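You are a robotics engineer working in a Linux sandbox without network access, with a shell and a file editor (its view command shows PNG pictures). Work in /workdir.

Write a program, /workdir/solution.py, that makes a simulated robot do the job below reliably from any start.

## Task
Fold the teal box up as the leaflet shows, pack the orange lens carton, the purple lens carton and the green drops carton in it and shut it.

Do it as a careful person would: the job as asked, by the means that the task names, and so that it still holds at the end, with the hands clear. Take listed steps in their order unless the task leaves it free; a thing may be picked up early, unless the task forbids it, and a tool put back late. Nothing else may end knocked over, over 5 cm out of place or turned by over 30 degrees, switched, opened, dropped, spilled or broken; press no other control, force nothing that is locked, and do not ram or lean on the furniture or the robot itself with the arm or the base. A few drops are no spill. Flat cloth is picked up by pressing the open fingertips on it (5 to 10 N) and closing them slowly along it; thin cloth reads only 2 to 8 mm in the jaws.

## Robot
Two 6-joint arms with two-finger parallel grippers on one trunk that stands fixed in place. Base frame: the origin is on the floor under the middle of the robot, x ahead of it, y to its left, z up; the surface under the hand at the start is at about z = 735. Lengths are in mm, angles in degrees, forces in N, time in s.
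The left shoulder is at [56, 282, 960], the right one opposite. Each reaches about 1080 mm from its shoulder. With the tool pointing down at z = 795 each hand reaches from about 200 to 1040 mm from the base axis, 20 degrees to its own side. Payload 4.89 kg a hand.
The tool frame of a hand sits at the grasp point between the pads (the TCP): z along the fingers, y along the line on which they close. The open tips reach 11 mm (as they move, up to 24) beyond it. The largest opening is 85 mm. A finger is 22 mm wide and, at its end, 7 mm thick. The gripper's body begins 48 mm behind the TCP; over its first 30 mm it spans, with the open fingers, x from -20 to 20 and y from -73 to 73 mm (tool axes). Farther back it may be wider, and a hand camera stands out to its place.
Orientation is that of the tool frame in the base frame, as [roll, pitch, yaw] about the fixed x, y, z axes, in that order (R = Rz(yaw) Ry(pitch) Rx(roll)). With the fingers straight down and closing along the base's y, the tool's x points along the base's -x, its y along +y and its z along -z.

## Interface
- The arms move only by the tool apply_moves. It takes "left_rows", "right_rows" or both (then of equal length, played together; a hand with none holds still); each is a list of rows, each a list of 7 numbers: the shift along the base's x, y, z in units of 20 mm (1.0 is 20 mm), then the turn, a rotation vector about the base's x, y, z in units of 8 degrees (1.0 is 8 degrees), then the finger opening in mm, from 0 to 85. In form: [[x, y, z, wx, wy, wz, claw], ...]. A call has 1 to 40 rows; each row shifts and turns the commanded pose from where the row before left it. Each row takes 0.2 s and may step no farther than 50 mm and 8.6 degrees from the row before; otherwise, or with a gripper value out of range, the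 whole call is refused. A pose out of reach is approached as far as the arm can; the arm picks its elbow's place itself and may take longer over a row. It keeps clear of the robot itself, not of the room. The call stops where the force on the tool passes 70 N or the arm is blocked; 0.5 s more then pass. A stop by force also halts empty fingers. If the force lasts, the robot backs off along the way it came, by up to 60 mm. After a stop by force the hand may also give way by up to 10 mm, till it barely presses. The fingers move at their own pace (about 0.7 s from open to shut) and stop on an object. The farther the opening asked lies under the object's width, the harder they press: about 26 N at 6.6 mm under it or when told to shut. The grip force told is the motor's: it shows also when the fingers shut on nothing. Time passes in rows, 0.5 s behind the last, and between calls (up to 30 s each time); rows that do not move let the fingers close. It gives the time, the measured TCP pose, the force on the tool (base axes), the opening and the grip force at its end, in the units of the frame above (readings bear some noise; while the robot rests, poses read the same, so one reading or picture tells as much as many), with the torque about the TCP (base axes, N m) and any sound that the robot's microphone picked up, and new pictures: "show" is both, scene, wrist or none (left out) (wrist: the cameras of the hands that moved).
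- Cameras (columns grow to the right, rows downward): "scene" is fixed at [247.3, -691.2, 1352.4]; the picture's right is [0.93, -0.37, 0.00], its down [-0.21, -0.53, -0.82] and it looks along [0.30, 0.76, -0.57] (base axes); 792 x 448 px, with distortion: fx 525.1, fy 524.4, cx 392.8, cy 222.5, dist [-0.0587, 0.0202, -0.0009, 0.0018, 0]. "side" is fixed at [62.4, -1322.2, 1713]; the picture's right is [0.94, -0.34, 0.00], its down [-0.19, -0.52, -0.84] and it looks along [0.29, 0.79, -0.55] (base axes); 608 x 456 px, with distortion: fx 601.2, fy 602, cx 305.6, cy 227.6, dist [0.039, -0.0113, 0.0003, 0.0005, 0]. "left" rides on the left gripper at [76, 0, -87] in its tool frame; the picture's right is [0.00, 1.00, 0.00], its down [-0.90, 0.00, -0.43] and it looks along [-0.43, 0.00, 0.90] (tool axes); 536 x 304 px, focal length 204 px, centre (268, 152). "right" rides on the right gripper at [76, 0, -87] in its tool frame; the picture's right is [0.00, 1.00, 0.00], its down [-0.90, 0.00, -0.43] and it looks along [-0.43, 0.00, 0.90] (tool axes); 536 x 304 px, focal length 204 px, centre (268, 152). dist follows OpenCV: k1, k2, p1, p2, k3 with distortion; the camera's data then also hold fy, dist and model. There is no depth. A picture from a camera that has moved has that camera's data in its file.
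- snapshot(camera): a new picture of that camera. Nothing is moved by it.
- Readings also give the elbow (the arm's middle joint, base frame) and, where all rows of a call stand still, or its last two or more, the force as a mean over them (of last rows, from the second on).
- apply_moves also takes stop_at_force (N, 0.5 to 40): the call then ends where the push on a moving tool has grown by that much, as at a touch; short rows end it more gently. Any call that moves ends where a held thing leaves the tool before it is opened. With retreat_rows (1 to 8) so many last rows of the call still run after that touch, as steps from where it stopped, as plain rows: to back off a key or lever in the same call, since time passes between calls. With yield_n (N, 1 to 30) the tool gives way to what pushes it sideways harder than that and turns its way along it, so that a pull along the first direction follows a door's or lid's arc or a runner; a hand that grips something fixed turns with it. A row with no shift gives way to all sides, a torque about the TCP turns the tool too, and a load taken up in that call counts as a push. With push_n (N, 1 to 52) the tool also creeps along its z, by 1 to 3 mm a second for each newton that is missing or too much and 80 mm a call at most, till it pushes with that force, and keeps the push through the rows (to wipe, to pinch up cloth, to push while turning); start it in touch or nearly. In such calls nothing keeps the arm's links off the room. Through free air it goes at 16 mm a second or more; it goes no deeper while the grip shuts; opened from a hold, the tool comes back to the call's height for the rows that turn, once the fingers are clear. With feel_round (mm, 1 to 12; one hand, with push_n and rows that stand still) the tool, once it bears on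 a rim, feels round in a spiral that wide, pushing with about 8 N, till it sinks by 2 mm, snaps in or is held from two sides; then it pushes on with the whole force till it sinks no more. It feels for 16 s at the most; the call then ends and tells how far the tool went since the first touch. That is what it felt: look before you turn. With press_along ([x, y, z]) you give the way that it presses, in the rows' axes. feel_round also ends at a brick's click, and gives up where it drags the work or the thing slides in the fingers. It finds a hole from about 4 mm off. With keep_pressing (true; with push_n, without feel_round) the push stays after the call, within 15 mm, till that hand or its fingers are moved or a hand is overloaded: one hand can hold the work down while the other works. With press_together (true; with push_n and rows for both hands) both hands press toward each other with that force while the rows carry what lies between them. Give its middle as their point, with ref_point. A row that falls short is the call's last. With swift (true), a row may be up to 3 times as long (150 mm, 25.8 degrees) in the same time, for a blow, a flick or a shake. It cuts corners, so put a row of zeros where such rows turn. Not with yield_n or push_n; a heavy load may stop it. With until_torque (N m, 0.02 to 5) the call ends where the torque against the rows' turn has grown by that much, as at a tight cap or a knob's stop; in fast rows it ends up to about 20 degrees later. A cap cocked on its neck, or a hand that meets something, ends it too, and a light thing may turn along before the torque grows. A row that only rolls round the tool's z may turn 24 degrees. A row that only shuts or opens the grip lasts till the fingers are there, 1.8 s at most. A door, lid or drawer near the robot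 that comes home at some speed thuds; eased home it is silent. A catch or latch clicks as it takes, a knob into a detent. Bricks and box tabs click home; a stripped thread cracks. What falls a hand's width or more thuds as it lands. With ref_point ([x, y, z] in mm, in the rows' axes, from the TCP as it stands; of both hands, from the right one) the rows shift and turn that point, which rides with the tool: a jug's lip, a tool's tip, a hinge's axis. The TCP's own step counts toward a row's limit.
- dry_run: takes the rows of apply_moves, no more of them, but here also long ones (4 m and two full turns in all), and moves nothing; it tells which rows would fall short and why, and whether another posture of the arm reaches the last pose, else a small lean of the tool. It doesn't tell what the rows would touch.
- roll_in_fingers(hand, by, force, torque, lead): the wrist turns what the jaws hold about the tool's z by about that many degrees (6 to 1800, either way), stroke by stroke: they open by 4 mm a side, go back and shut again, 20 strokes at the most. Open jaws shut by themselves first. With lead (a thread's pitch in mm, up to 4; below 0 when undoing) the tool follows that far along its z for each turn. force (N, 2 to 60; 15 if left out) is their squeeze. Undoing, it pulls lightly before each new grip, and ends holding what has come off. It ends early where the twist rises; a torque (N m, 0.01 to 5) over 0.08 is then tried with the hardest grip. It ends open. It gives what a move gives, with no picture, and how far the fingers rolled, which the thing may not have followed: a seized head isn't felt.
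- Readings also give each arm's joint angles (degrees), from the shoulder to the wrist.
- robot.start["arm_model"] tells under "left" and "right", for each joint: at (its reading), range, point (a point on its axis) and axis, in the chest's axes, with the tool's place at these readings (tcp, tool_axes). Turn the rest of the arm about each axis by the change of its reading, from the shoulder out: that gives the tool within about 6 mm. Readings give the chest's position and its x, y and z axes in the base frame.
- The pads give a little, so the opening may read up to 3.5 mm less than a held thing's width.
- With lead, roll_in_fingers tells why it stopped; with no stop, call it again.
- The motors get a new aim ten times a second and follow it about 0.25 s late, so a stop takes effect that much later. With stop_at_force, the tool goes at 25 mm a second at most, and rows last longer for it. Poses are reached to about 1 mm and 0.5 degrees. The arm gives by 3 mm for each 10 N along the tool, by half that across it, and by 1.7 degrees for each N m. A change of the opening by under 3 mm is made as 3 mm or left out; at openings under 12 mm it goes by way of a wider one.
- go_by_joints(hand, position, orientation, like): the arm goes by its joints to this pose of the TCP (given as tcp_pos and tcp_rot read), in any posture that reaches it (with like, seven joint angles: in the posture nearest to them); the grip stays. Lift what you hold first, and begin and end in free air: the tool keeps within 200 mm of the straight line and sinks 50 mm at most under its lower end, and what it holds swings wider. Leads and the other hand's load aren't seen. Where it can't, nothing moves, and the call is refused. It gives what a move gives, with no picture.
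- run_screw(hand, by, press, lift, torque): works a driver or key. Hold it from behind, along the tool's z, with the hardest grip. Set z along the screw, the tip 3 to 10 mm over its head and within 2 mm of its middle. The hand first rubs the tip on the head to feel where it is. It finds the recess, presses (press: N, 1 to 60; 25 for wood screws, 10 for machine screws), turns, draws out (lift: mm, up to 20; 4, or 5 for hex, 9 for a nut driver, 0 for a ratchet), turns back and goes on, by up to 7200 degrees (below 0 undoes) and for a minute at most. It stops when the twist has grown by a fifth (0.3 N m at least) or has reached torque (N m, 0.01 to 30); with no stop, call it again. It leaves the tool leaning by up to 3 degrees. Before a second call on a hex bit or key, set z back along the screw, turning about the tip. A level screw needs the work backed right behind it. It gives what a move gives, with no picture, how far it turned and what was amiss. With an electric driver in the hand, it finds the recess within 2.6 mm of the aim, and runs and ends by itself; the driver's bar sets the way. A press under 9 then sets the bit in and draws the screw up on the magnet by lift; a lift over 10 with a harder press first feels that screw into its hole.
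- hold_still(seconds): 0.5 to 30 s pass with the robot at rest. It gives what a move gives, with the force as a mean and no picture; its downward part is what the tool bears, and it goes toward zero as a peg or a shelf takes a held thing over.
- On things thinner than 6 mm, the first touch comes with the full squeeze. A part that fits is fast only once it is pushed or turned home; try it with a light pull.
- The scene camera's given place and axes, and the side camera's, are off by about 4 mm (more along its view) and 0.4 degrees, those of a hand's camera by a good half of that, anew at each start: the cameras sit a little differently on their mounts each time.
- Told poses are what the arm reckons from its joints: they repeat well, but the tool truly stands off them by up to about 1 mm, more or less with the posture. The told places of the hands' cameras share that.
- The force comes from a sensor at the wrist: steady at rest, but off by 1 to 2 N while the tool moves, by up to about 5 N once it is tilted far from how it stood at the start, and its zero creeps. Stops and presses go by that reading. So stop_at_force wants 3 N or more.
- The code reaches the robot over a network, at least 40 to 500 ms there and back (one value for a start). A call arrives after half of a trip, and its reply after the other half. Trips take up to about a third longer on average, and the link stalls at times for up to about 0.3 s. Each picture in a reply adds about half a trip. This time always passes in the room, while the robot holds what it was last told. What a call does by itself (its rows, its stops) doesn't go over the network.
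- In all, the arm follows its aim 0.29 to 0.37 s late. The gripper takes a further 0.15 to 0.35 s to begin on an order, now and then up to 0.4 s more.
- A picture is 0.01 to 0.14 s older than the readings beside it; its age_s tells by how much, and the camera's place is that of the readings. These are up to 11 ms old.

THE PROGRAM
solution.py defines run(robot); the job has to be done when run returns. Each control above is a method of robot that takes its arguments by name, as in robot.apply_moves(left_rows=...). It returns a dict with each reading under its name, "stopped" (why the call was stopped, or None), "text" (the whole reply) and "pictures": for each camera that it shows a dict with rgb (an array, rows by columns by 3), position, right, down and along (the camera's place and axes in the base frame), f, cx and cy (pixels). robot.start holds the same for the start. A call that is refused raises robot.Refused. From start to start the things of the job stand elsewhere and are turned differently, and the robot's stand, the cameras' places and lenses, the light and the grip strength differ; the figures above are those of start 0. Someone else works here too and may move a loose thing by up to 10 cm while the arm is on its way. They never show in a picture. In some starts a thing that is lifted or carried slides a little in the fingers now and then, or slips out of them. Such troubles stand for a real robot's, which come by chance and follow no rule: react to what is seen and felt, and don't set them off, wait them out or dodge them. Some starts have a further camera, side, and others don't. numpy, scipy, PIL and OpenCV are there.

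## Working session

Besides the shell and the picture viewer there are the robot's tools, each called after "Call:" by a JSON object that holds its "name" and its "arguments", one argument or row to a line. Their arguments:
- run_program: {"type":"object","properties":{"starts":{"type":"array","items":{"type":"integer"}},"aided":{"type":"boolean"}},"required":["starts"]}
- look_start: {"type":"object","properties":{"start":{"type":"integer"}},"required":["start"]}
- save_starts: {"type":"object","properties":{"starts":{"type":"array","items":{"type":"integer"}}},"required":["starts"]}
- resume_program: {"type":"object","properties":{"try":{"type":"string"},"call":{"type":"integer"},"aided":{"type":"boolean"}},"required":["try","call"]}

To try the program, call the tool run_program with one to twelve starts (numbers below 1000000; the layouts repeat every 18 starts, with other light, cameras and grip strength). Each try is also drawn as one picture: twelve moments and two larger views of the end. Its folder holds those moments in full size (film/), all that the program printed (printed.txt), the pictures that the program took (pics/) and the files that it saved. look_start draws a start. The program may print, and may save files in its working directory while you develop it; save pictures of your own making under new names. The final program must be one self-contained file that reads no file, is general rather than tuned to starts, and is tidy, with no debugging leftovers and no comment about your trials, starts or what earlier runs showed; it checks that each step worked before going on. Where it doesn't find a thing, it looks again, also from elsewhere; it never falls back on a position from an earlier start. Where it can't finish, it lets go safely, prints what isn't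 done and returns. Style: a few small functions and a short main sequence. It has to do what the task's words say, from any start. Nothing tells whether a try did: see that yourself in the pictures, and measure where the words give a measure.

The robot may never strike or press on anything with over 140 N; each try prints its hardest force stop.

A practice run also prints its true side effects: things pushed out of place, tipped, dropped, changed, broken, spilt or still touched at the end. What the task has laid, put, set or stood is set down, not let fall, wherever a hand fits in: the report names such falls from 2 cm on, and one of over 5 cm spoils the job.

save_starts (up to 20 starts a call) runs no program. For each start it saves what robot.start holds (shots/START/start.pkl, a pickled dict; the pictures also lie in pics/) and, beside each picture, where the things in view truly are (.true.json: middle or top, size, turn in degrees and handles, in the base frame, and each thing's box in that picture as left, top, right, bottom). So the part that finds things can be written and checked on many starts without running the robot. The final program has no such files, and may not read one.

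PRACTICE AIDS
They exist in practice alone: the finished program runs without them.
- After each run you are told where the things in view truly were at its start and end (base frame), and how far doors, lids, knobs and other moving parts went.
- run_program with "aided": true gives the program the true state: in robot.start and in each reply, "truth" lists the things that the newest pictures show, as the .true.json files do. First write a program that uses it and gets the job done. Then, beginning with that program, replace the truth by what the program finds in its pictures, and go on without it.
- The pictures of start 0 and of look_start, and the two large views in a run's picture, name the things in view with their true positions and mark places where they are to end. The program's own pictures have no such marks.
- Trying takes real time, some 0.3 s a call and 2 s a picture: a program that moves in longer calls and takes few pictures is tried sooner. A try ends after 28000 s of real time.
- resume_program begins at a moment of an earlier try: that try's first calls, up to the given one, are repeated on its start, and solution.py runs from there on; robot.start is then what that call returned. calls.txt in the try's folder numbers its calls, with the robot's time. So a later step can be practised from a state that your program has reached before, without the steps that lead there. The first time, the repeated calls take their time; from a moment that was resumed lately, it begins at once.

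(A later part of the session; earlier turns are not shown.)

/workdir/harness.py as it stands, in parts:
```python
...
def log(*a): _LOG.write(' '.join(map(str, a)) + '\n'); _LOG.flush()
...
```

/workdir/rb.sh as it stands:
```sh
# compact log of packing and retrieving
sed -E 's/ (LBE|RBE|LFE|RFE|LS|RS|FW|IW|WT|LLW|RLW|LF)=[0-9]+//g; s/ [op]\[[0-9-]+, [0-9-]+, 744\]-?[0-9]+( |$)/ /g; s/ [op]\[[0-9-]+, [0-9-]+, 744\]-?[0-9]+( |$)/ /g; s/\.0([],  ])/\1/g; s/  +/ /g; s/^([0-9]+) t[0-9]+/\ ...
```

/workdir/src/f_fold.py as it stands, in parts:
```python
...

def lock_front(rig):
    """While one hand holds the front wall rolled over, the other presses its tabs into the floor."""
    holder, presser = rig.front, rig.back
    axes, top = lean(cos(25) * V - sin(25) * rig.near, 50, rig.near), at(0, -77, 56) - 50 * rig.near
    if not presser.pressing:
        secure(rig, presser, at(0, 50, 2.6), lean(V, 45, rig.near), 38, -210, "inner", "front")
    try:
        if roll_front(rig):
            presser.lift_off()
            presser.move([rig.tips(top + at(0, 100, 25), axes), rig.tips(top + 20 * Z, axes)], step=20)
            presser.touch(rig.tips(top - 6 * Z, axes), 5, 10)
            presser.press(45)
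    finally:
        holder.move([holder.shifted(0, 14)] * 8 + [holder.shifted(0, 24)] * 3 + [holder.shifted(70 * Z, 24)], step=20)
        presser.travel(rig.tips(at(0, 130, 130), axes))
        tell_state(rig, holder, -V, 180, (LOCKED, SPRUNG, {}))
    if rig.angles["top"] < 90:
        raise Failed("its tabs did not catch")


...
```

```bash
cd /workdir; for d in runs/047_* runs/050_* runs/046_*; do echo "== $d $(awk '/===== 5/{f=1} /===== 6/{f=0} f' $d/log.txt | grep -c '###')"; awk '/===== 4/{g=1} /===== 5/{f=1;g=0} /===== 6/{f=0} (g&&/SNAP|fit_box/)||(f&&/squeeze|touch<lock|press<lock/)' $d/log.txt | sed -E 's/ [opg]\[[0-9-]+, [0-9-]+, 744\]-?[0-9]+//g; s/\.0([],  ])/\1/g; s/  +/ /g; s/^[0-9]+ t[0-9]+ //; s/:[0-9]+//; s/ (LBE|RBE|LFE|RFE|LS|RS)=-?[0-9]+//g; s/lock_front//' | awk '{a[NR]=$0} END{print a[3] " |" a[4]; for(i=5;i<=NR;i++) if(a[i]~/touch/){print "   " a[i-1] " | " a[i] " | " a[i+1]; break}}' | cut -c1-220; done 2>&1 | head -90
```

```text
== runs/047_start21 0
173 SNAP right [406, -49, 736] -1 IW=33 | fit_box [404.9 -49.7 -1.2] q0.93 inner=34.3 front=1.3 2.1s
   squeeze r[-20. -78.4 7. ] F[-0.7 2.1 0.9] g10.4/4 e0.5  | touch< l[ 50.1 -76.8 63.5] F[-1.3 -1.6 0.9] g0.0/32 e13.4 TOUCH | press< l[ 50.4 -77.2 58.7] F[-11.1 2.5 42.3] g0.0/32 e5.3 heard: click, click
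== runs/047_start22 0
152 SNAP right [441, -160, 736] -1 IW=32 WT=2 | fit_box [ 440.1 -161.1 -1.3] q0.93 inner=33.3 front=1.8 1.6s
   squeeze r[-20. -77.4 8.7] F[ 0.1 3.2 -0.7] g9.2/10 e1.5  | touch< l[ 50.3 -77.5 65.7] F[ 2.1 -2.6 1.4] g0.0/34 e15.7 TOUCH | press< l[ 51. -78.6 60.9] F[-5.6 1.5 41.7] g0.0/34 e5.4 
== runs/047_start23 0
139 SNAP right [488, -32, 736] -1 IW=32 WT=2 | fit_box [487.3 -32.9 -1.6] q0.94 inner=33.9 front=1.1 1.0s
   squeeze r[-19.8 -77.9 7.3] F[-0.7 2.7 -0.2] g9.1/6 e0.4  | touch< l[ 50.1 -78.6 64.5] F[ 2. -1.3 3.4] g0.0/25 e14.4 TOUCH | press< l[ 50.6 -77.9 60. ] F[-8.2 0.2 42.7] g0.0/26 e5.2 heard: click, click
== runs/047_start24 0
151 SNAP right [484, -28, 736] 0 IW=34 | fit_box [483.9 -27.7 0.2] q0.96 inner=34.4 front=1.5 1.3s
   squeeze r[-19.7 -78.4 8.1] F[1.6 1.4 0.5] g10.8/5 e0.7  | touch< l[ 50.1 -77.5 63.9] F[ 1.9 -0.4 0.4] g0.0/33 e13.9 TOUCH | press< l[ 51.6 -78.2 60.2] F[0.5 2.2 3.5] g0.0/33 e4.5 LEFT heard: click, click
== runs/047_start26 0
152 SNAP right [443, -117, 736] -1 IW=33 WT=2 | fit_box [ 444.2 -116.7 -0.7] q0.91 inner=33.9 front=0.9 1.2s
   squeeze r[-19.7 -78.5 7.6] F[ 2.1 -0.2 -0.3] g10.9/5 e0.3  | touch< l[ 50.1 -76.7 63.5] F[-3. 3.4 1.7] g0.0/36 e13.6 TOUCH | press< l[ 51. -77.7 58.7] F[-12.5 7.6 43.2] g0.0/35 e5.5 heard: click, click
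== runs/047_start27 0
151 SNAP right [463, -29, 736] 0 IW=34 | fit_box [462.1 -30.6 -0.5] q0.93 inner=35.4 front=1.3 1.4s
   squeeze r[-19.6 -77.5 9.1] F[ 1.8 1.7 -0.4] g10.0/6 e1.8  | touch< l[ 50. -77.4 64.5] F[0.7 0.9 1.2] g0.0/34 e14.6 TOUCH | press< l[ 50.7 -78.3 59.4] F[-7.9 3. 44.2] g0.0/33 e5.7 heard: click, click
== runs/047_start28 0
152 SNAP right [473, -27, 736] 0 IW=33 | fit_box [472.4 -25.4 0.3] q0.93 inner=35.1 front=0.4 1.6s
   squeeze r[-20.1 -78.8 7.7] F[ 1.4 -1.9 0.8] g11.1/5 e0.5  | touch< l[ 50.2 -78. 65.4] F[-0.1 -1.2 -1. ] g0.0/30 e15.4 TOUCH | press< l[ 50.9 -78.1 59.4] F[-10.4 1.7 42.1] g0.0/30 e6.5 heard: click, click
== runs/047_start29 0
151 SNAP right [496, -27, 736] 0 IW=32 | fit_box [496.3 -26.1 0.3] q0.93 inner=34.3 front=0.9 1.1s
   squeeze r[-20.1 -79.4 7.5] F[-1.1 -2.6 2.6] g9.9/7 e1  | touch< l[ 51. -78.1 64.8] F[ 1.1 -0.7 1.5] g0.0/18 e14.8 TOUCH | press< l[ 52. -78.8 59.5] F[-8.2 1.4 42.1] g0.0/18 e5.8 heard: click, click
== runs/047_start31 0
161 SNAP right [472, -27, 736] 0 IW=34 | fit_box [471.8 -26. 0.2] q0.94 inner=34.9 front=0.4 1.9s
   squeeze r[-19.8 -78.5 7.5] F[ 2.3 1.4 -0.5] g10.8/4 e0.2  | touch< l[ 50.2 -77.1 63.6] F[ 1.7 -0.5 1.1] g0.0/31 e13.6 TOUCH | press< l[ 51.1 -77.3 59.5] F[-0.1 0.2 3. ] g0.0/31 e4.6 LEFT heard: click, click
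== runs/047_start32 0
152 SNAP right [482, -28, 736] -1 IW=32 WT=2 | fit_box [482.3 -28.1 -1.1] q0.93 inner=34.7 front=0.6 1.5s
   squeeze r[-20.1 -77.6 7.4] F[-0.3 3.5 0.4] g10.7/3 e0.7  | touch< l[ 50. -78.1 65.3] F[-0.9 -2.9 0.8] g0.0/23 e15.5 TOUCH | press< l[ 50.9 -77.7 59.5] F[-10.3 -0.2 43.7] g0.0/22 e6.5 heard: click, click
== runs/047_start34 0
180 SNAP right [483, -28, 736] 0 IW=33 | fit_box [482.8 -28.9 0.2] q0.91 inner=33.2 front=1.4 2.5s
   squeeze r[-20. -77.3 8.3] F[-1.8 0.7 -0.2] g10.4/5 e1.3  | touch< l[ 50.6 -77.9 64.5] F[-1.8 -1. -0.5] g0.0/31 e14.5 TOUCH | press< l[ 51.3 -78.1 59.7] F[-11.3 0. 42.7] g0.0/31 e5.3 heard: click, click
== runs/050_start36 0
157 SNAP right [454, -29, 736] 1 IW=34 | fit_box [455.9 -31.1 0.6] q0.96 inner=34.9 front=1.2 1.9s
   squeeze r[-19.9 -76. 7.6] F[ 0.7 -2.9 -0.4] g10.8/5 e2.2  | touch< l[ 50.7 -77.7 63.8] F[ 2. -0.2 1.4] g0.0/36 e13.8 TOUCH | press< l[ 51.6 -78.5 59.3] F[-6.4 2.7 42.9] g0.0/36 e5 heard: click, click
== runs/050_start37 3
168 SNAP right [495, -28, 736] 1 IW=33 | fit_box [496.7 -28.8 0.7] q0.93 inner=34.7 front=0.8 1.9s
   squeeze r[-20.1 -77.9 7.4] F[-0. 4.2 -0.7] g10.4 e0.2  | touch< l[ 50.3 -76.8 62.8] F[-1.9 -2. 1.3] g0.0/30 e12.9 TOUCH | press< l[ 50.8 -77.9 60.9] F[-11.8 -0.9 43.6] g0.0/30 e2.6 
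== runs/050_start38 0
161 SNAP right [464, -26, 736] 0 IW=33 | fit_box [463.6 -27.2 0.4] q0.96 inner=34.9 front=0.9 2.1s
   squeeze r[-20.3 -78.3 7. ] F[ 0.6 2.4 -0.2] g9.2/9 e0.6  | touch< l[ 50.1 -78.1 64.9] F[ 0.5 -1.9 1.8] g0.0/32 e14.9 TOUCH | press< l[ 50.9 -78.5 59.6] F[-9.9 0.3 42.6] g0.0/32 e5.9 heard: click, click
== runs/050_start39 0
139 SNAP right [413, -37, 736] 1 IW=33 WT=2 | fit_box [413.6 -35.9 0.4] q0.94 inner=35.5 front=0.3 1.5s
   squeeze r[-20.1 -79.2 7.6] F[ 1.9 -2.1 -0.2] g9.2/14 e0.8  | touch< l[ 50.4 -77.8 64.9] F[-1.7 1. -0.4] g0.0/22 e15 TOUCH | press< l[ 50.8 -77.8 59.8] F[-10.3 4.2 40.5] g0.0/22 e5.6 heard: click, click
== runs/050_start40 0
152 SNAP right [443, -150, 736] -1 IW=32 WT=2 | fit_box [ 443.7 -151.2 -0.8] q0.93 inner=35 front=1.4 2.0s
   squeeze r[-20. -77.7 6.6] F[ 0.5 3.1 -1.4] g10.5 e1  | touch< l[ 50.7 -78.2 64.5] F[ 0. -1.4 3.8] g0.0/20 e14.6 TOUCH | press< l[ 51.1 -77.8 58.6] F[-7.7 1.8 43.6] g0.0/20 e6.6 heard: click, click
== runs/050_start43 0
152 SNAP right [463, -27, 736] 1 IW=34 | fit_box [464. -27.2 0.3] q0.94 inner=35 front=1 1.9s
   squeeze r[-20. -78.7 7.6] F[-2.1 -0.7 0.2] g9.7/7 e0.4  | touch< l[ 50.3 -78.2 64.7] F[ 1.6 -0.6 -0.4] g0.0/27 e14.9 TOUCH | press< l[ 51.2 -78.2 59.7] F[-8.1 3. 44.7] g0.0/27 e5.7 heard: click, click
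== runs/050_start45 0
151 SNAP right [463, -29, 736] 0 IW=33 | fit_box [462.3 -29.9 0.3] q0.91 inner=33.7 front=1.5 1.3s
   squeeze r[-20.2 -78.4 6. ] F[ 0.4 4.3 -2.3] g10.3 e1.5  | touch< l[ 49.9 -77.8 62.8] F[ 3.1 -2.7 1.2] g0.0/20 e12.7 TOUCH | press< l[ 50.3 -77.5 57.7] F[-6.6 -0.1 42.6] g0.0/20 e5.7 heard: click, click
== runs/050_start46 0
152 SNAP right [463, -47, 736] 0 IW=34 | fit_box [462.1 -46.4 0.5] q0.94 inner=35.7 front=0.7 1.7s
   squeeze r[-20.2 -79. 7. ] F[-1.5 0.9 0.3] g9.6/7 e0.8  | touch< l[ 50.4 -78. 64.7] F[3.3 2.2 0.8] g0.0/32 e14.7 TOUCH | press< l[ 51. -77.9 59.7] F[-6.8 5.9 43.9] g0.0/32 e5.6 heard: click, click
== runs/050_start48 0
185 SNAP right [486, -29, 736] -1 IW=32 WT=2 | fit_box [485.3 -27.9 -1.3] q0.91 inner=31.7 front=1.6 2.2s
   squeeze r[-19.8 -78.5 7.9] F[-0.2 -3.2 1.4] g11.5/4 e0.5 head pan, tilt: [-16.9, 57.6] | touch< l[ 49.7 -78.1 64.6] F[-2.1 -3.1 2.2] g0.0/29 e14.6 TOUCH head pan, tilt: [-16.9, 57.6] | press< l[ 50.4 -77.5 58.7] F[-9.
== runs/050_start51 0
151 SNAP right [497, -31, 736] -1 IW=33 WT=2 | fit_box [496.7 -31.8 -1.3] q0.90 inner=35 front=1.8 2.1s
   squeeze r[-19.5 -77.7 6.9] F[ 0.4 5.8 -0.6] g10.3 e1  | touch< l[ 50.3 -78.1 64.7] F[3.5 0.6 3.3] g0.0/26 e14.8 TOUCH | press< l[ 50.9 -77.6 59.2] F[-6.4 4.2 43.2] g0.0/26 e6.1 heard: click, click
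== runs/050_start52 0
320 SNAP right [495, -26, 736] 1 IW=33 | fit_box [495.7 -25.5 0.7] q0.93 inner=34.1 front=1.5 1.7s
   squeeze r[-19.3 -78.4 7.5] F[1.9 0.5 0.6] g11.1 e0.6  | touch< l[ 49.5 -77.9 64.9] F[-0.9 -1. -0.4] g0.0/23 e14.9 TOUCH | press< l[ 50.4 -78.6 59.5] F[-10.5 2.2 42.4] g0.0/24 e6.1 heard: click, click
== runs/050_start53 0
151 SNAP left [703, 88, 736] -178 IW=32 WT=2 | fit_box [ 703.8 88.1 -178.1] q0.93 inner=33.6 front=1 1.9s
   squeeze l[ 19.9 -78.4 7.1] F[-2.8 0.4 -1.7] g9.2/6 e0.4  | touch< r[-50.4 -77.7 64.7] F[-0.6 0.2 0.7] g0.0/29 e14.7 TOUCH | press< r[-51.7 -78.1 59.7] F[ 7.4 1.1 42.7] g0.0/29 e5.6 heard: click, click
== runs/046_start18 0
179 SNAP right [439, -23, 736] 1 IW=32 WT=3 | fit_box [439.2 -22.4 1.2] q0.94 inner=35 front=1.1 1.9s
   squeeze r[-19.2 -78. 6.4] F[ 1.9 -0.5 0.1] g11.2/4 e1.3  | touch< l[ 49.9 -76.8 63.1] F[ 1.8 -0.8 1.2] g0.0/23 e13.2 TOUCH | press< l[ 50.6 -76.9 60.1] F[1.6 0.2 3.2] g0.0/22 e3.5 LEFT heard: click, click
== runs/046_start21 0
179 SNAP right [411, -33, 736] -1 IW=31 WT=3 | fit_box [409.8 -33.6 -1.4] q0.93 inner=34.2 front=1.4 1.9s
   squeeze r[-19.3 -78.7 7.5] F[ 1.1 -0.1 0.6] g9.6/8 e0.7  | touch< l[ 51. -77.9 65. ] F[-0.7 -4. 1.5] g0.0/25 e15 TOUCH | press< l[ 51. -77.6 60.6] F[-4. -1.4 26.1] g0.0/26 e4.6 
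== runs/046_start25 0
165 SNAP right [463, -26, 736] 1 IW=33 | fit_box [463.8 -25.4 0.7] q0.92 inner=34.4 front=1 1.8s
   squeeze r[-20. -78. 8.4] F[ 1.1 -0.8 0.6] g11.2/5 e0.9  | touch< l[ 50.5 -77. 64.8] F[ 4. -0.3 2.1] g0.0/28 e14.9 TOUCH | press< l[ 51.1 -77.1 59.9] F[-2.9 1.8 29.8] g0.0/28 e5.3 heard: click, click
== runs/046_start26 6
180 SNAP right [443, -67, 736] 1 IW=33 | fit_box [444.4 -66.7 0.2] q0.91 inner=32.6 front=1.3 1.4s
   squeeze r[-20.1 -79. 6.7] F[-1.2 -1.8 -0.3] g9.2/22 e0.9  | touch< l[ 49.9 -77.9 64.6] F[-2.9 1.7 2.7] g0.0/33 e14.7 TOUCH | press< l[ 50.9 -78.7 61.7] F[-7.7 1.9 28.5] g0.0/33 e3.4 
== runs/046_start30 0
149 SNAP right [488, -30, 736] -2 IW=32 WT=2 | fit_box [487.2 -29.5 -2.1] q0.94 inner=34.3 front=0.6 1.9s
   squeeze r[-20.3 -78.4 8.3] F[-2.3 -0.3 0.7] g11.3/4 e0.9  | touch< l[ 50.4 -78.2 64.9] F[ 0.1 -0.5 4.2] g0.0/26 e14.9 TOUCH | press< l[ 51. -78. 60.1] F[-6.5 1.9 29.3] g0.0/25 e5.2 heard: click, click
== runs/046_start35 0
179 SNAP left [720, 97, 736] -178 IW=30 WT=5 | fit_box [ 720.8 95.5 -178.2] q0.89 inner=30.3 front=2 1.8s
   squeeze l[ 20.1 -79.3 7.7] F[-1.2 -3.1 1.1] g9.9/6 e0.8  | touch< r[-49.8 -77.6 63.8] F[-1.5 1.3 1.3] g0.0/26 e13.8 TOUCH | press< r[-51. -77.5 59.5] F[ 5. 3.9 27.6] g0.0/27 e4.7 heard: click, click
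```

```bash
cd /workdir; for s in 39 38 53; do echo "=========== $s"; grep -B5 -A1 "### Could not pack the cartons: it is out" runs/050_start$s/log.txt | sed -E 's/ (LBE|RBE|LFE|RFE|LS|RS|FW|IW|WT|LLW|RLW|LF)=[0-9]+//g; s/\.0([],  ])/\1/g; s/  +/ /g' | cut -c1-260 | head -24; done
```

```text
=========== 39
305 t904 grip<set_aside:804 r[ -6.4 -10.3 7.3] F[-0.8 -0.4 3.2] g35.1/23 e1.2 
 choose_parking [ 400. -400. 90.] 0.0s
306 t906 set_aside:810 r[ -6.8 -10.4 76.9] F[-0.3 0.4 -0.6] g35.1/23 e0.9 
307 t912 travel<set_aside:811 r[ -18.3 -342.1 71.7] F[-0.4 -0.6 -0.4] g35.1/24 e21.2 right hand out of reach, approached as far as the arm can: row 27 (row 27: joint 6 at its end (1 is at the shoulder); short by 6 mm and 5 degrees)
308 t914 travel<set_aside:811 r[ -17.4 -341.6 71.3] F[-0.5 -0.6 -0.3] g35.1/23 e21.8 right hand out of reach, approached as far as the arm can: row 1 (row 1: joint 6 at its end (1 is at the shoulder); short by 8 mm and 7 degrees)
### Could not pack the cartons: it is out of reach
309 t916 travel<rest:545 l[ 25.3 561.6 260. ] F[-0.7 0.2 -0.1] g84.7 e0.1 
--
360 t1060 grip<set_aside:804 r[-2.3 55. 7. ] F[-0. -0.6 0.5] g35.5/23 e0.6 
 choose_parking [ 400. -400. 90.] 0.0s
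361 t1062 set_aside:810 r[-2.7 54.7 77.1] F[-0.1 -0.3 -1. ] g35.5/23 e1 
362 t1069 travel<set_aside:811 r[ -17.8 -339.2 71.3] F[-0.1 0.2 -0.1] g35.5/24 e23.9 right hand out of reach, approached as far as the arm can: row 28 (row 28: joint 6 at its end (1 is at the shoulder); short by 6 mm and 4 degrees)
363 t1070 travel<set_aside:811 r[ -17.8 -339.1 71.4] F[-0.1 0.3 -0.2] g35.5/23 e24 right hand out of reach, approached as far as the arm can: row 1 (row 1: joint 6 at its end (1 is at the shoulder); short by 8 mm and 6 degrees)
### Could not pack the cartons: it is out of reach
364 t1072 travel<rest:545 l[ 24.1 562.4 260.1] F[-0.4 0.4 0.3] g84.7 e0.7 
--
415 t1213 grip<set_aside:804 r[ 0.7 54.6 7.2] F[ 0.1 -0.8 1.2] g35.9/23 e0.5 
 choose_parking [ 400. -400. 90.] 0.0s
416 t1215 set_aside:810 r[ 0.6 54.9 77.2] F[-0. -0.8 -0.6] g35.9/23 e0.3 
417 t1222 travel<set_aside:811 r[ -17.9 -339.1 71.9] F[-0.1 -0.2 0.4] g35.9/24 e24.1 right hand out of reach, approached as far as the arm can: row 28 (row 28: joint 6 at its end (1 is at the shoulder); short by 6 mm and 5 degrees)
418 t1223 travel<set_aside:811 r[ -17.5 -338.3 71.9] F[-0.5 0.1 0.2] g35.9/24 e25 right hand out of reach, approached as far as the arm can: row 1 (row 1: joint 6 at its end (1 is at the shoulder); short by 9 mm and 7 degrees)
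### Could not pack the cartons: it is out of reach
419 t1225 travel<rest:545 l[ 25. 561.5 260. ] F[-0.8 0.1 0.6] g84.7 e0.2 
--
=========== 38
375 t1055 grip<set_aside:804 r[ 19.1 -15.1 7.2] F[-0.4 -0.5 0.7] g43.2/25 e1.1 
 choose_parking [ 735. -275. 90.] 0.0s
376 t1057 set_aside:810 r[ 18.6 -15.2 77.2] F[-0.5 -0.2 -0.3] g43.2/25 e1.6 
377 t1065 travel<set_aside:811 r[ 267.3 -250.1 71.4] F[-0.8 -0.1 0.5] g43.2/24 e2.2 right hand out of reach, approached as far as the arm can: row 36 (row 36: joint 6 at its end (1 is at the shoulder); short by 4 mm and 4 degrees)
378 t1066 travel<set_aside:811 r[ 267.3 -249.4 71.5] F[-0.5 -0.2 0.4] g43.2/24 e2.9 right hand out of reach, approached as far as the arm can: row 1 (row 1: joint 6 at its end (1 is at the shoulder); short by 3 mm and 4 degrees)
### Could not pack the cartons: it is out of reach
379 t1068 travel<rest:545 l[-19.2 551.2 260.2] F[-0.3 0. -1.2] g85.1 e0.4 
--
480 t1363 grip<set_aside:804 r[-17.2 -17.6 8.5] F[-0.6 0.3 1.2] g43.2/24 e0.3 
 choose_parking [ 455. -390. 90.] 0.0s
481 t1364 set_aside:810 r[-17.2 -17.7 78. ] F[-1. -0.3 -0.1] g43.2/25 e0.2 
482 t1373 travel<set_aside:811 r[ -14. -345.8 69.9] F[-0.8 0.7 0.1] g43.2/24 e18.9 right hand out of reach, approached as far as the arm can: row 35 (row 35: joint 6 at its end (1 is at the shoulder); short by 8 mm and 8 degrees)
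483 t1374 travel<set_aside:811 r[ -13.1 -344.7 69.7] F[-1.1 -0.1 -0.2] g43.2/25 e20.1 right hand out of reach, approached as far as the arm can: row 1 (row 1: joint 6 at its end (1 is at the shoulder); short by 7 mm and 6 degrees)
### Could not pack the cartons: it is out of reach
484 t1376 travel<rest:545 l[-19. 550.5 260.2] F[ 0. 0.3 -1.2] g85.1 e0.2 
--
533 t1523 grip<set_aside:804 r[ 17.2 -16.2 5.1] F[-0.7 -0.1 1. ] g43.2/24 e0.6 
 choose_parking [ 735. -275. 90.] 0.0s
534 t1525 set_aside:810 r[ 17. -16.1 74.5] F[-0.8 -0.2 -0.3] g43.2/25 e0.2 
535 t1534 travel<set_aside:811 r[ 267.7 -249.2 70.9] F[-1.1 0.3 -0.3] g43.2/24 e3.1 right hand out of reach, approached as far as the arm can: row 36 (row 36: joint 6 at its end (1 is at the shoulder); short by 4 mm and 4 degrees)
536 t1535 travel<set_aside:811 r[ 267.6 -249.1 70.9] F[-0.8 0.3 -0.1] g43.2/25 e3.3 right hand out of reach, approached as far as the arm can: row 1 (row 1: joint 6 at its end (1 is at the shoulder); short by 3 mm and 4 degrees)
### Could not pack the cartons: it is out of reach
537 t1537 travel<rest:545 l[-20.7 550.1 259.7] F[-0.8 -0.1 -0.5] g85.1 e0.6 
=========== 53
 fit_box [719. -32.1 3.6] q0.19 7.6s
 fit_box [ 712.4 85. -180.2] q0.35 6.8s
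359 t1098 travel<rest:545 r[269.6 610.8 260.4] F[ 0.2 -0.2 0.3] g85.2 e0.6 
360 t1102 travel<retrieve:850 l[-23.7 134.5 247.9] F[-0.6 0.4 0.3] g85.2 e32.4 left hand out of reach, approached as far as the arm can: row 10 (row 10: joint 3 at its end (1 is at the shoulder); short by 29 mm and 2 degrees)
361 t1103 travel<retrieve:850 l[-23.1 138. 245.9] F[-0.6 0.2 0.2] g85.2 e28.6 left hand out of reach, approached as far as the arm can: row 1 (row 1: joint 3 at its end (1 is at the shoulder); short by 29 mm and 2 degrees)
### Could not pack the cartons: it is out of reach
362 t1110 travel<rest:545 l[ 274.1 -438.1 260.9] F[-0.7 0.3 0.1] g85.2 e1.1 
--
 fit_box [719.8 -32.6 3.9] q0.19 9.0s
 fit_box [ 723.6 73.5 -181. ] q0.30 7.0s
371 t1153 travel<rest:545 r[271.1 610.6 260.3] F[0.3 0.1 0.5] g85.2 e0.6 
372 t1156 travel<retrieve:850 l[-22.2 135.9 248.2] F[-0.5 1. 0.7] g85.2 e31.8 left hand out of reach, approached as far as the arm can: row 10 (row 10: joint 3 at its end (1 is at the shoulder); short by 30 mm and 2 degrees)
373 t1157 travel<retrieve:850 l[-21.9 137.8 247.2] F[-0.6 0.3 0.5] g85.2 e29.8 left hand out of reach, approached as far as the arm can: row 1 (row 1: joint 3 at its end (1 is at the shoulder); short by 30 mm and 1 degrees)
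### Could not pack the cartons: it is out of reach
374 t1162 travel<rest:545 l[ 275.2 -439.1 260.1] F[-0.1 0.1 0. ] g85.2 e0.8 
--
 fit_box [718.6 -32.1 3.8] q0.21 7.9s
 fit_box [ 712.9 85.2 -180.2] q0.36 6.5s
383 t1201 travel<rest:545 r[270.3 610.8 259.6] F[ 0.6 -0.1 0.9] g85.2 e1.1 
384 t1205 travel<retrieve:850 l[-23.8 136. 247.8] F[-0.2 0.1 0.2] g85.2 e31.3 left hand out of reach, approached as far as the arm can: row 10 (row 10: joint 3 at its end (1 is at the shoulder); short by 29 mm and 1 degrees)
385 t1206 travel<retrieve:850 l[-22.9 138.3 246.4] F[-0.5 0.3 0.5] g85.2 e28.9 left hand out of reach, approached as far as the arm can: row 1 (row 1: joint 3 at its end (1 is at the shoulder); short by 29 mm and 2 degrees)
### Could not pack the cartons: it is out of reach
386 t1211 travel<rest:545 l[ 274.7 -438.1 259.8] F[-0.6 0.2 0.1] g85.2 e0.5 
```

```bash
cd /workdir; awk '/===== 12/{f=1} f' runs/050_start36/log.txt > /tmp/l/log.txt 2>/dev/null || (mkdir -p /tmp/l; awk '/===== 12/{f=1} f' runs/050_start36/log.txt > /tmp/l/log.txt); bash rb.sh /tmp/l 150 | head -70
```

```text
===== 12 pack the cartons state 273
276 SNAP right [460, -25, 736] 0 BW=40 g[724, -158, 744]-90
 still_to_pack ['g', 'o', 'p'] 1.8s
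### DROP green drops carton [53. 15.8]
286 SNAP right [460, -25, 736] 0 BW=39 g[504, -23, 780]88^90
### Could not pack the cartons: the green drops carton slipped
296 SNAP left [460, -25, 736] 0 g[504, -23, 780]88^90
303 SNAP right [460, -25, 736] 0 BW=39 g[504, -23, 780]88^90
 find_tilted [505.3 -24.3 779. ] yaw -153 tilt 89 pitch -89 5.3s
 choose_grip [505.3 -24.2 795.6] fingers [ 0.1 -0.3 -100. ] w36 clear 13.5 0.0s
309 set_aside:802 r[45.2 4.2 78.7] F[-0.7 -0.9 0. ] g46 e0.8 
310 touch<set_aside:803 r[45.7 4.2 39.6] F[-0.3 -0.5 0.3] g46 e1 
311 grip<set_aside:804 r[45.6 4.3 38.6] F[-0.1 -0.5 0.5] g35.1/26 e1 
 choose_parking [ 725. -160. 90.] 0.0s
312 set_aside:810 r[ 45.4 4.3 107.9] F[-0.1 -0.3 -0.3] g35.1/26 e0.5 
314 touch<set_aside:812 r[ 263.5 -134.4 35.4] F[-0.1 -0.7 1.7] g35.1/25 e30.9 TOUCH
315 grip<set_aside:813 r[ 263.4 -134.4 37.2] F[-0. -0.4 0.7] g48.1 e0.1 
316 set_aside:814 r[ 262.9 -134. 107.2] F[-0. -0.4 0.2] g48.5 e0.4 
320 SNAP right [460, -26, 736] 0 BW=39 g[726, -161, 777]-90^90
323 SNAP right [460, -26, 736] 0 g[726, -161, 777]-90^90
327 SNAP right [460, -26, 736] 0 BW=39 g[726, -161, 777]-90^90
 find_tilted [ 727.5 -161.6 777.1] yaw -154 tilt 90 pitch 90 4.9s
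 choose_grip [ 727.5 -161.6 793.7] fingers [ -0. 0.2 -100. ] w36 clear 178 0.0s
329 set_aside:802 r[ 265.9 -134.9 77.9] F[-0.6 -0.6 -0.3] g46.4 e0.5 
330 touch<set_aside:803 r[ 266.1 -134.7 37.6] F[-0.4 -0.1 0.6] g46 e0.5 
331 grip<set_aside:804 r[ 266.1 -134.8 36.3] F[-0.1 0.2 0.3] g35.1/22 e0.4 
 choose_parking [ 725. -160. 90.] 0.0s
332 set_aside:810 r[ 265.9 -135. 106. ] F[-0.6 -0.6 -0.2] g35.1/22 e0.2 
334 touch<set_aside:812 r[ 263.6 -133.8 36.3] F[-0.4 -0.2 1.3] g35.1/22 e31.8 TOUCH
335 grip<set_aside:813 r[ 263.4 -133.8 38.2] F[-0.8 -0.1 1. ] g48.5 e0.2 
336 set_aside:814 r[ 262.1 -133.9 108.1] F[-0.3 -0.7 -0.4] g48.5 e1.1 
340 SNAP right [460, -26, 736] 0 BW=39 g[726, -160, 777]90^90
343 SNAP right [460, -26, 736] 0 g[726, -160, 777]90^90
347 SNAP right [460, -26, 736] 0 BW=39 g[726, -160, 777]90^90
 find_tilted [ 727.1 -161.4 777.8] yaw -138 tilt 90 pitch 90 4.5s
 choose_grip [ 727.1 -161.5 794.4] fingers [ 0. 0.5 -100. ] w36 clear 178.1 0.1s
349 set_aside:802 r[ 265.5 -134.9 78.1] F[-0.1 -0.4 0.8] g46.4 e0.5 
350 touch<set_aside:803 r[ 265.9 -135.2 37.8] F[-0.8 -0.4 0.7] g46.4 e0.5 
351 grip<set_aside:804 r[ 265.8 -135.2 36.4] F[-0.5 -0.4 0.7] g35.1/25 e0.4 
 choose_parking [ 725. -160. 90.] 0.0s
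352 set_aside:810 r[ 265.5 -135.5 106.1] F[-0.4 -0.2 0.3] g35.1/26 e0.7 
354 touch<set_aside:812 r[ 264.6 -134.8 36.3] F[-0.2 0.2 1.8] g35.1/25 e31.8 TOUCH
355 grip<set_aside:813 r[ 264.5 -134.8 38.2] F[-0.3 -0.1 0.5] g48.5 e0.1 
356 set_aside:814 r[ 264.3 -134.9 108.1] F[-0.3 0.2 0.3] g48.5 e0.5 
360 SNAP right [460, -26, 736] 0 BW=39 g[727, -160, 777]-90^90
363 SNAP right [460, -26, 736] 0 g[727, -160, 777]-90^90
367 SNAP right [460, -26, 736] 0 BW=39 g[727, -160, 777]-90^90
 find_tilted [ 728.8 -161.5 777.2] yaw -161 tilt 90 pitch 90 7.7s
 choose_grip [ 728.8 -161.6 793.8] fingers [ 0. 0.2 -100. ] w36 clear 179.3 0.1s
369 set_aside:802 r[ 267.2 -135. 77.9] F[-0.5 0.2 0.4] g46.4 e0.4 
370 touch<set_aside:803 r[ 267.1 -134.6 37.9] F[-0.9 -0.1 0.9] g46.4 e0.6 
371 grip<set_aside:804 r[ 267.1 -134.7 36.7] F[-0.9 -0.6 1. ] g35.1/22 e0.7 
 choose_parking [ 725. -160. 90.] 0.0s
372 set_aside:810 r[ 267. -134.7 105.9] F[-0.4 -0.4 0.1] g35.1/22 e0.4 
374 touch<set_aside:812 r[ 262.8 -134. 36.7] F[ 0.1 -0.1 1.9] g35.1/22 e32.2 TOUCH
375 grip<set_aside:813 r[ 262.6 -134. 38.5] F[-0.1 -0.3 0.6] g48.5 e0.2 
376 set_aside:814 r[ 262.6 -134. 107.6] F[-0.8 -0.8 -0.1] g48.5 e0.9 
379 SNAP right [460, -26, 736] 0 BW=39 g[726, -160, 777]90^90
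382 SNAP right [460, -26, 736] 0 g[726, -160, 777]90^90
386 SNAP right [460, -26, 736] 0 BW=39 g[726, -160, 777]90^90
 find_tilted [ 727. -161.3 777.1] yaw -173 tilt 90 pitch 90 5.9s
 choose_grip [ 727. -161.4 793.8] fingers [ 0. 0.1 -100. ] w36 clear 177.7 0.0s
388 set_aside:802 r[ 265.2 -135.4 77.8] F[-0.6 0.3 0.3] g46.4 e0.2 
389 touch<set_aside:803 r[ 265.2 -135.1 38.2] F[-0.4 0. 0.5] g46.4 e0.6 
390 grip<set_aside:804 r[ 265.2 -135.1 36.9] F[-0.5 0. 0.7] g35.1/25 e0.8 
 choose_parking [ 725. -160. 90.] 0.0s
391 set_aside:810 r[ 265.2 -135.3 106.2] F[-0.1 -0.6 -0.4] g35.1/26 e0.1 
393 touch<set_aside:812 r[ 263.8 -134.1 36.7] F[-0.6 -0.4 2.2] g35.1/26 e32.2 TOUCH
394 grip<set_aside:813 r[ 263.8 -134.1 38.5] F[-0.2 -0.2 0.9] g48.5 e0 
395 set_aside:814 r[ 263.5 -134.4 107.8] F[-0.6 -0.2 -0.3] g48.5 e0.8 bash: /tmp/l/log.txt: No such file or directory
```

```bash
cd /workdir; cat > pk.sh <<'EOF'
# usage: pk.sh run [width] -- packing log, very compact
mkdir -p /tmp/l; awk '/===== 12/{f=1} f' runs/$1/log.txt > /tmp/l/log.txt
bash rb.sh /tmp/l ${2:-130} | grep -v "set_aside\|choose_parking" | sed -E 's/ [0-9.]+s$//; s/SNAP (left|right) /S /'
EOF
bash pk.sh 050_start40 | head -60
```

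```text
===== 12 pack the cartons state 268
271 S [448, -152, 736] -1 BW=38 g[715, -81, 744]90
 still_to_pack ['g', 'o', 'p']
### DROP green drops carton [99.8 62.1]
281 S [448, -152, 736] -1 BW=38 g[609, -85, 744]3^180
### Could not pack the cartons: the green drops carton slipped
288 S [448, -152, 736] -1 g[609, -85, 744]3^180
295 S [448, -152, 736] -1 BW=38 g[609, -85, 744]3^180
 find_tilted [609.8 -85.7 745.5] yaw 3 tilt 180 pitch 0
 still_to_pack ['g', 'o', 'p']
312 S [448, -152, 736] -1 BW=38 g[447, -101, 815]-1^180
319 S [448, -152, 736] -1 BW=38 g[448, -102, 747]-1^180
 still_to_pack ['g', 'o', 'p']
 find_tilted [ 448.8 -102. 747.5] yaw -1 tilt 175 pitch 0
 choose_grip [ 448.7 -103.3 764.1] fingers [ 0.2 8.1 -99.7] w36 clear 6.2
341 S 
 find_tilted [716.1 -82.2 745.9] yaw -0 tilt 179 pitch 1
 still_to_pack ['g', 'o', 'p']
361 S [448, -152, 736] -1 BW=38 g[448, -101, 815]179^179
368 S [448, -152, 736] -1 BW=38 g[447, -101, 747]179^180
 still_to_pack ['g', 'o', 'p']
 find_tilted [ 447.8 -100.7 747.5] yaw -1 tilt 176 pitch 0
 choose_grip [ 447.8 -101.8 764.1] fingers [ 0.2 6.8 -99.8] w36 clear 5.3
390 S 
 find_tilted [717.3 -80.7 745.4] yaw 0 tilt 179 pitch 0
 still_to_pack ['g', 'o', 'p']
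410 S [447, -152, 736] -1 BW=38 g[448, -101, 815]-1^180
417 S [449, -152, 736] -1 BW=36 g[472, -102, 747]-3^180
 still_to_pack ['o', 'p']
### DROP orange lens carton [108.3 -25. ]
427 S [449, -152, 736] -1 BW=36 o[566, -174, 771]-177^38 g[472, -102, 747]-3^180
### Could not pack the cartons: the orange lens carton slipped
434 S [449, -152, 736] -1 o[566, -174, 771]-177^38 g[472, -102, 747]-3^180
441 S [449, -152, 736] -1 BW=36 o[566, -174, 771]-177^38 g[472, -102, 747]-3^180
 find_tilted [ 566.5 -174.4 770.7] yaw -178 tilt 38 pitch 38
 choose_grip [ 566.5 -174.4 786.3] fingers [ 0. -0.1 -100. ] w44 clear 23.5
458 S [449, -152, 736] -1 BW=36 g[472, -102, 747]-3^180
 find_tilted [ 720.1 -170.3 744.6] yaw -0 tilt 0 pitch 0
 still_to_pack ['g', 'o', 'p']
 find_tilted [ 473.6 -102.4 747.5] yaw -3 tilt 175 pitch 0
 choose_grip [ 453.6 -102.8 764. ] fingers [ 0.4 8.1 -99.7] w36 clear 2.5
489 S [449, -152, 736] -1 BW=36 g[696, -50, 744]180^180
 find_tilted [696.6 -50.3 745.6] yaw -0 tilt 179 pitch 1
 still_to_pack ['g', 'o', 'p']
509 S [449, -152, 736] -1 BW=36 g[447, -102, 814]178^179
516 S [449, -152, 736] -1 BW=36 g[449, -102, 747]178^180
 still_to_pack ['g', 'o', 'p']
 find_tilted [ 450. -101.8 747. ] yaw -2 tilt 175 pitch -0
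 choose_grip [ 450. -103.3 764.2] fingers [ 0.3 8.8 -99.6] w36 clear 6.3
538 S [449, -152, 736] -1 BW=36 g[715, -49, 744]0^180
 find_tilted [716.1 -50.1 745.1] yaw -0 tilt 180 pitch 0
 still_to_pack ['g', 'o', 'p']
558 S [449, -152, 736] -1 BW=36 g[449, -102, 813]-1^179
565 S [449, -152, 736] -1 BW=36 g[449, -102, 747]-1^180
 still_to_pack ['g', 'o', 'p']
 find_tilted [ 450. -102.2 747. ] yaw -1 tilt 174 pitch 0
 choose_grip [ 450. -104.1 764.7] fingers [ 0.2 10.4 -99.5] w36 clear 6.4
586 S [449, -152, 736] -1 BW=36 g[715, -51, 744]180^180
 find_tilted [715.9 -51.7 745.3] yaw -0 tilt 180 pitch 0
 still_to_pack ['g', 'o', 'p']
```

```bash
cd /workdir; bash pk.sh 050_start51 | head -70
```

```text
===== 12 pack the cartons state 266
269 S [502, -32, 736] -1 BW=40 g[485, -387, 744]-90
 still_to_pack ['g', 'o', 'p']
274 S [502, -32, 736] -1 g[485, -387, 744]-90
279 S [502, -32, 736] -1 BW=40 g[502, 20, 815]0
286 S [504, -29, 736] 0 BW=38 g[525, 21, 747]-2
 still_to_pack ['o', 'p']
### DROP orange lens carton [ 95.6 -56.8]
296 S [469, 0, 736] -9 BW=36 o[577, -64, 772]12^37 g[498, 44, 747]-10
### Could not pack the cartons: the orange lens carton slipped
 find_tilted [576.9 -62.4 771.8] yaw 12 tilt 37 pitch -36
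 choose_grip [577.1 -63.8 787.3] fingers [ -1.3 8.9 -99.6] w44 clear 15.1
327 S [469, 0, 736] -9 BW=36 g[498, 44, 747]-11
330 S [469, 0, 736] -9 g[498, 44, 747]-11
334 S [469, 0, 736] -9 BW=36 g[498, 44, 747]-11
 find_tilted [ 768.5 -170.1 744.7] yaw -180 tilt 0 pitch -0
 still_to_pack ['o', 'p']
342 S [469, 0, 736] -9 g[498, 44, 747]-11
347 S [469, 0, 736] -9 BW=36 o[477, -20, 815]-99 g[498, 44, 747]-11
353 put_in:1137 r[ 5.7 -15.9 69.6] F[ 0.7 1.3 -1.5] g0.0/17 e0.8 
356 S [469, 0, 736] -9 BW=36 o[506, -26, 747]-101 g[498, 45, 747]-10
 still_to_pack ['g', 'o', 'p']
 find_tilted [506.6 -26. 748.6] yaw -100 tilt 5 pitch 0
 choose_grip [505.2 -25.7 764.1] fingers [ 9. -1.6 -99.6] w44 clear -13.7
367 push_inward:838 r[101.9 -17.8 49.6] F[ 0.4 1.5 -0.6] g52.3 e0.7 
368 touch<push_inward:839 r[102.3 -17.8 15.6] F[ 0.4 1.3 -0.7] g52.1 e5.6 TOUCH
369 touch<push_inward:840 r[ 71.7 -17.5 17.8] F[ 0.9 1.5 -0.5] g52.1 e0.5 
370 push_inward:841 r[ 75.8 -18.1 87.9] F[ 1.1 1.6 -1.1] g52.1 e0.6 
373 S [469, 0, 736] -9 BW=36 o[481, -22, 747]-99 g[498, 44, 747]-10
 find_tilted [481.1 -19.8 747.9] yaw -100 tilt 3 pitch -2
 choose_grip [480.5 -19.7 763.5] fingers [ 3.7 -0.6 -99.9] w44 clear 8
392 S [469, 0, 736] -9 BW=36 g[498, 44, 747]-10
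395 S [469, 0, 736] -9 g[498, 44, 747]-10
399 S [469, 0, 736] -9 BW=36 g[498, 44, 747]-10
 find_tilted [ 766.2 -169.3 744.7] yaw -0 tilt 0 pitch 0
 still_to_pack ['o', 'p']
407 S [469, 0, 736] -9 g[498, 44, 747]-10
412 S [469, 0, 736] -9 BW=36 o[477, -20, 815]81^1 g[498, 44, 747]-10
418 put_in:1137 r[ 4.8 -15.8 70.4] F[ 0.6 1.4 -0.5] g0.0/26 e0.5 
421 S [469, 0, 736] -9 BW=36 o[506, -26, 747]79 g[498, 44, 747]-10
 still_to_pack ['g', 'o', 'p']
 find_tilted [505.5 -24.8 747.4] yaw 79 tilt 1 pitch 1
 choose_grip [505.7 -24.8 762.9] fingers [ -1.5 0.3 -100. ] w44 clear -17.6
432 push_inward:838 r[101.6 -16.8 48.4] F[0.3 1.3 0. ] g52.3 e0.7 
433 touch<push_inward:839 r[102.1 -16.7 15.2] F[ 0.2 1.2 -0.5] g52.3 e5.2 TOUCH
434 touch<push_inward:840 r[ 71.8 -16.5 17.7] F[0.3 1. 0. ] g52.3 e0.7 
435 push_inward:841 r[ 75.9 -16.9 87. ] F[-0. 0.7 -1. ] g52.3 e0.4 
438 S [468, 0, 736] -9 BW=36 o[481, -21, 747]81 g[498, 45, 747]-11
 find_tilted [480.7 -19.5 747.2] yaw 81 tilt 2 pitch 1
 choose_grip [480.2 -19.5 762.8] fingers [ 2.8 -0.5 -100. ] w44 clear 5.2
458 S [468, 0, 736] -9 BW=36 g[498, 45, 747]-11
461 S [468, 0, 736] -9 g[498, 45, 747]-11
465 S [468, 0, 736] -9 BW=36 g[498, 45, 747]-11
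 find_tilted [ 765.6 -169.8 744.6] yaw -180 tilt 0 pitch -0
 still_to_pack ['o', 'p']
473 S [468, 0, 736] -9 g[498, 45, 747]-11
478 S [468, 0, 736] -9 BW=36 o[476, -19, 816]-100^1 g[498, 45, 747]-11
484 put_in:1137 r[ 5.4 -15.6 70.3] F[ 0.2 2.2 -0.8] g0.0/17 e0.7 
487 S [468, 0, 736] -9 BW=36 o[505, -26, 747]-101 g[498, 45, 747]-11
 still_to_pack ['g', 'o', 'p']
 find_tilted [505.4 -26.1 748.7] yaw -100 tilt 5 pitch 1
 choose_grip [504. -25.9 764.3] fingers [ 8.4 -1.5 -99.6] w44 clear -13.8
498 push_inward:838 r[102. -18.7 49.1] F[ 0.1 2.2 -0.4] g52.1 e0.7 
499 touch<push_inward:839 r[102.4 -17.8 15.6] F[ 1.2 1.2 -0.6] g52.1 e5.6 TOUCH
500 touch<push_inward:840 r[ 72.1 -18.2 17.5] F[ 0.7 1.4 -0.1] g52.1 e0.5 
501 push_inward:841 r[ 75.9 -18.5 87.5] F[ 0.7 1.6 -1.5] g52.1 e0.8 
504 S [466, 1, 736] -10 BW=35 o[480, -22, 747]-100 g[496, 45, 747]-11
 find_tilted [480.8 -20.2 747.6] yaw -100 tilt 2 pitch -1
 choose_grip [480.2 -20.1 763.2] fingers [ 3.6 -0.6 -99.9] w44 clear 3.8
524 S [466, 1, 736] -10 BW=35 g[496, 45, 747]-11
```

```bash
cd /workdir; F='s/ (LBE|RBE|LFE|RFE|LS|RS|FW|IW|WT|LLW|RLW|LF)=[0-9]+//g; s/ [op]\[[0-9-]+, [0-9-]+, 744\]-?[0-9]+//g; s/\.0([],  ])/\1/g; s/  +/ /g'; awk '$1==274{f=1} $1==288{f=0} f' runs/050_start51/log.txt | sed -E "$F" | cut -c1-170; echo; awk '$1==356{f=1} $1==360{f=0} f' runs/050_start51/log.txt | sed -E "$F" | cut -c1-170; echo ==== 40;  awk '$1==312{f=1} $1==323{f=0} f' runs/050_start40/log.txt | sed -E "$F" | cut -c1-170; awk '$1==410{f=1} $1==420{f=0} f' runs/050_start40/log.txt | sed -E "$F" | cut -c1-170
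```

```text
274 SNAP right [502, -32, 736] -1 g[485, -387, 744]-90
 carton g [ 485.6 -388.6 269.5] 0.85
275 t851 pick:746 r[ -10.2 -356.2 37.5] F[ 0.5 1.6 -0.1] g54.5 e0.7 
276 t854 touch<pick:747 r[ -10.3 -356.1 7.4] F[ 0.1 0.5 -0.1] g54.5 e0.7 
277 t856 grip<pick:748 r[ -10.3 -356.1 4.5] F[ 0.2 0.3 -0.1] g35.5/10 e0.7 
278 t862 travel<carry:760 r[ 1.1 52.6 75.2] F[ 0.9 0.6 -0.1] g35.5/10 e1.2 
279 SNAP right [502, -32, 736] -1 BW=40 g[502, 20, 815]0
 carton g [477.3 -3.4 90. ] 0.93
280 t864 carry:764 r[23.7 52.4 75.1] F[0.9 1.8 0.2] g35.5/9 e1 
281 t866 touch<carry:765 r[23.7 53.2 42.3] F[0.4 0.9 0.2] g35.5/9 e36.4 TOUCH
282 t868 grip<carry:769 r[23.7 53.2 43.3] F[0.6 0.9 0.4] g41.3 e0.3 
283 t870 carry:770 r[ 24. 52.9 113.9] F[0.1 0.5 0.2] g41.3 e1 
284 t872 travel<rest:545 l[-69.4 556.4 260.1] F[0.9 0. 0.4] g85.2 e0.4 
285 t877 travel<locate:663 r[ -0.3 -54.2 151.9] F[-0.1 2.2 -0.7] g85.2 e0.8 
286 SNAP right [504, -29, 736] 0 BW=38 g[525, 21, 747]-2
 fit_box [502.4 -30. -0.4] q0.78 2.3s
287 t883 travel<still_to_pack:1124 r[ -0.7 24.5 118.4] F[0.7 1.7 0.2] g85.2 e1 

356 SNAP right [469, 0, 736] -9 BW=36 o[506, -26, 747]-101 g[498, 45, 747]-10
 fit_box [467.4 -1.6 -9.4] q0.79 1.9s
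357 t1095 travel<still_to_pack:1124 r[ -0.6 24.1 118.7] F[ 0.4 2.1 -0.9] g85.2 e0.6 
358 SNAP right [469, 0, 736] -9 BW=36 o[506, -26, 747]-101 g[498, 45, 747]-10
 carton g [499.3 59.8 170.5] 0.77
 still_to_pack ['g', 'o', 'p'] 2.7s
359 t1098 travel<rest:545 l[-113. 514.9 260.2] F[ 0.7 -0.6 0. ] g85.2 e0.2 
==== 40
312 SNAP right [448, -152, 736] -1 BW=38 g[447, -101, 815]-1^180
 carton g [ 448.2 -101.1 358.5] 0.80
313 t939 carry:764 r[ 0.8 52.6 75.5] F[0.4 0. 0.6] g35.7/8 e0.5 
314 t942 touch<carry:765 r[ 1.5 52.3 6.8] F[1. 0.2 1.1] g35.7/8 e1.2 TOUCH
315 t944 grip<carry:769 r[ 1.5 52.3 7.5] F[1.1 0.6 0.4] g41.1 e0 
316 t946 carry:770 r[ 1.2 52.4 77.6] F[0.7 0.2 0. ] g41.1 e0.3 
317 t948 travel<rest:545 l[-21.5 679. 259.8] F[ 0.4 -0.8 0.1] g85.3 e0.3 
318 t953 travel<locate:663 r[ 0.6 -53.7 151.7] F[ 0.8 -0.1 -0.1] g84.7 e1 
319 SNAP right [448, -152, 736] -1 BW=38 g[448, -102, 747]-1^180
 fit_box [ 448.4 -154. -1.2] q0.80 1.8s
320 t957 travel<still_to_pack:1124 r[ -0.4 24.5 119.2] F[0.4 0.6 1.1] g84.7 e0.8 
321 SNAP right [448, -152, 736] -1 BW=38 g[448, -102, 747]-1^180
 carton g [449.2 -88.8 175.8] 0.86
 still_to_pack ['g', 'o', 'p'] 2.7s
322 t960 travel<rest:545 l[-22.9 678.6 260.1] F[ 0.3 -0.4 0. ] g85.3 e0.2 
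410 SNAP right [447, -152, 736] -1 BW=38 g[448, -101, 815]-1^180
 carton g [ 424.1 -125.9 88.5] 0.92
411 t1184 carry:764 r[24.9 52.8 75.5] F[ 0.1 0.7 -0.3] g35.7/8 e0.4 
412 t1186 touch<carry:765 r[25.8 53.1 45. ] F[ 0.6 0.6 -0.2] g35.7/8 e39.1 TOUCH
413 t1188 grip<carry:769 r[25.2 52.7 45.9] F[ 0.3 0. -0.1] g41.1 e0.7 
414 t1190 carry:770 r[ 24.6 52.6 116.3] F[-0.2 0.2 0.1] g41.1 e1.4 
415 t1192 travel<rest:545 l[-21.7 679.1 260.2] F[ 0.2 -0.6 0.2] g85.3 e0.2 
416 t1197 travel<locate:663 r[ 0.4 -53.3 152.2] F[1. 0.5 0.3] g85.3 e0.9 
417 SNAP right [449, -152, 736] -1 BW=36 g[472, -102, 747]-3^180
 fit_box [ 448.6 -155.1 -1.4] q0.76 2.1s
418 t1202 travel<still_to_pack:1124 r[ 0.1 23.9 118.9] F[0.5 0. 1.2] g85.3 e0.3 
419 SNAP right [449, -152, 736] -1 BW=36 g[472, -102, 747]-3^180
 carton g [474.5 -96.1 174. ] 0.80
 carton o [ 715.3 -201. 91.6] 0.77
 still_to_pack ['o', 'p'] 3.3s
```

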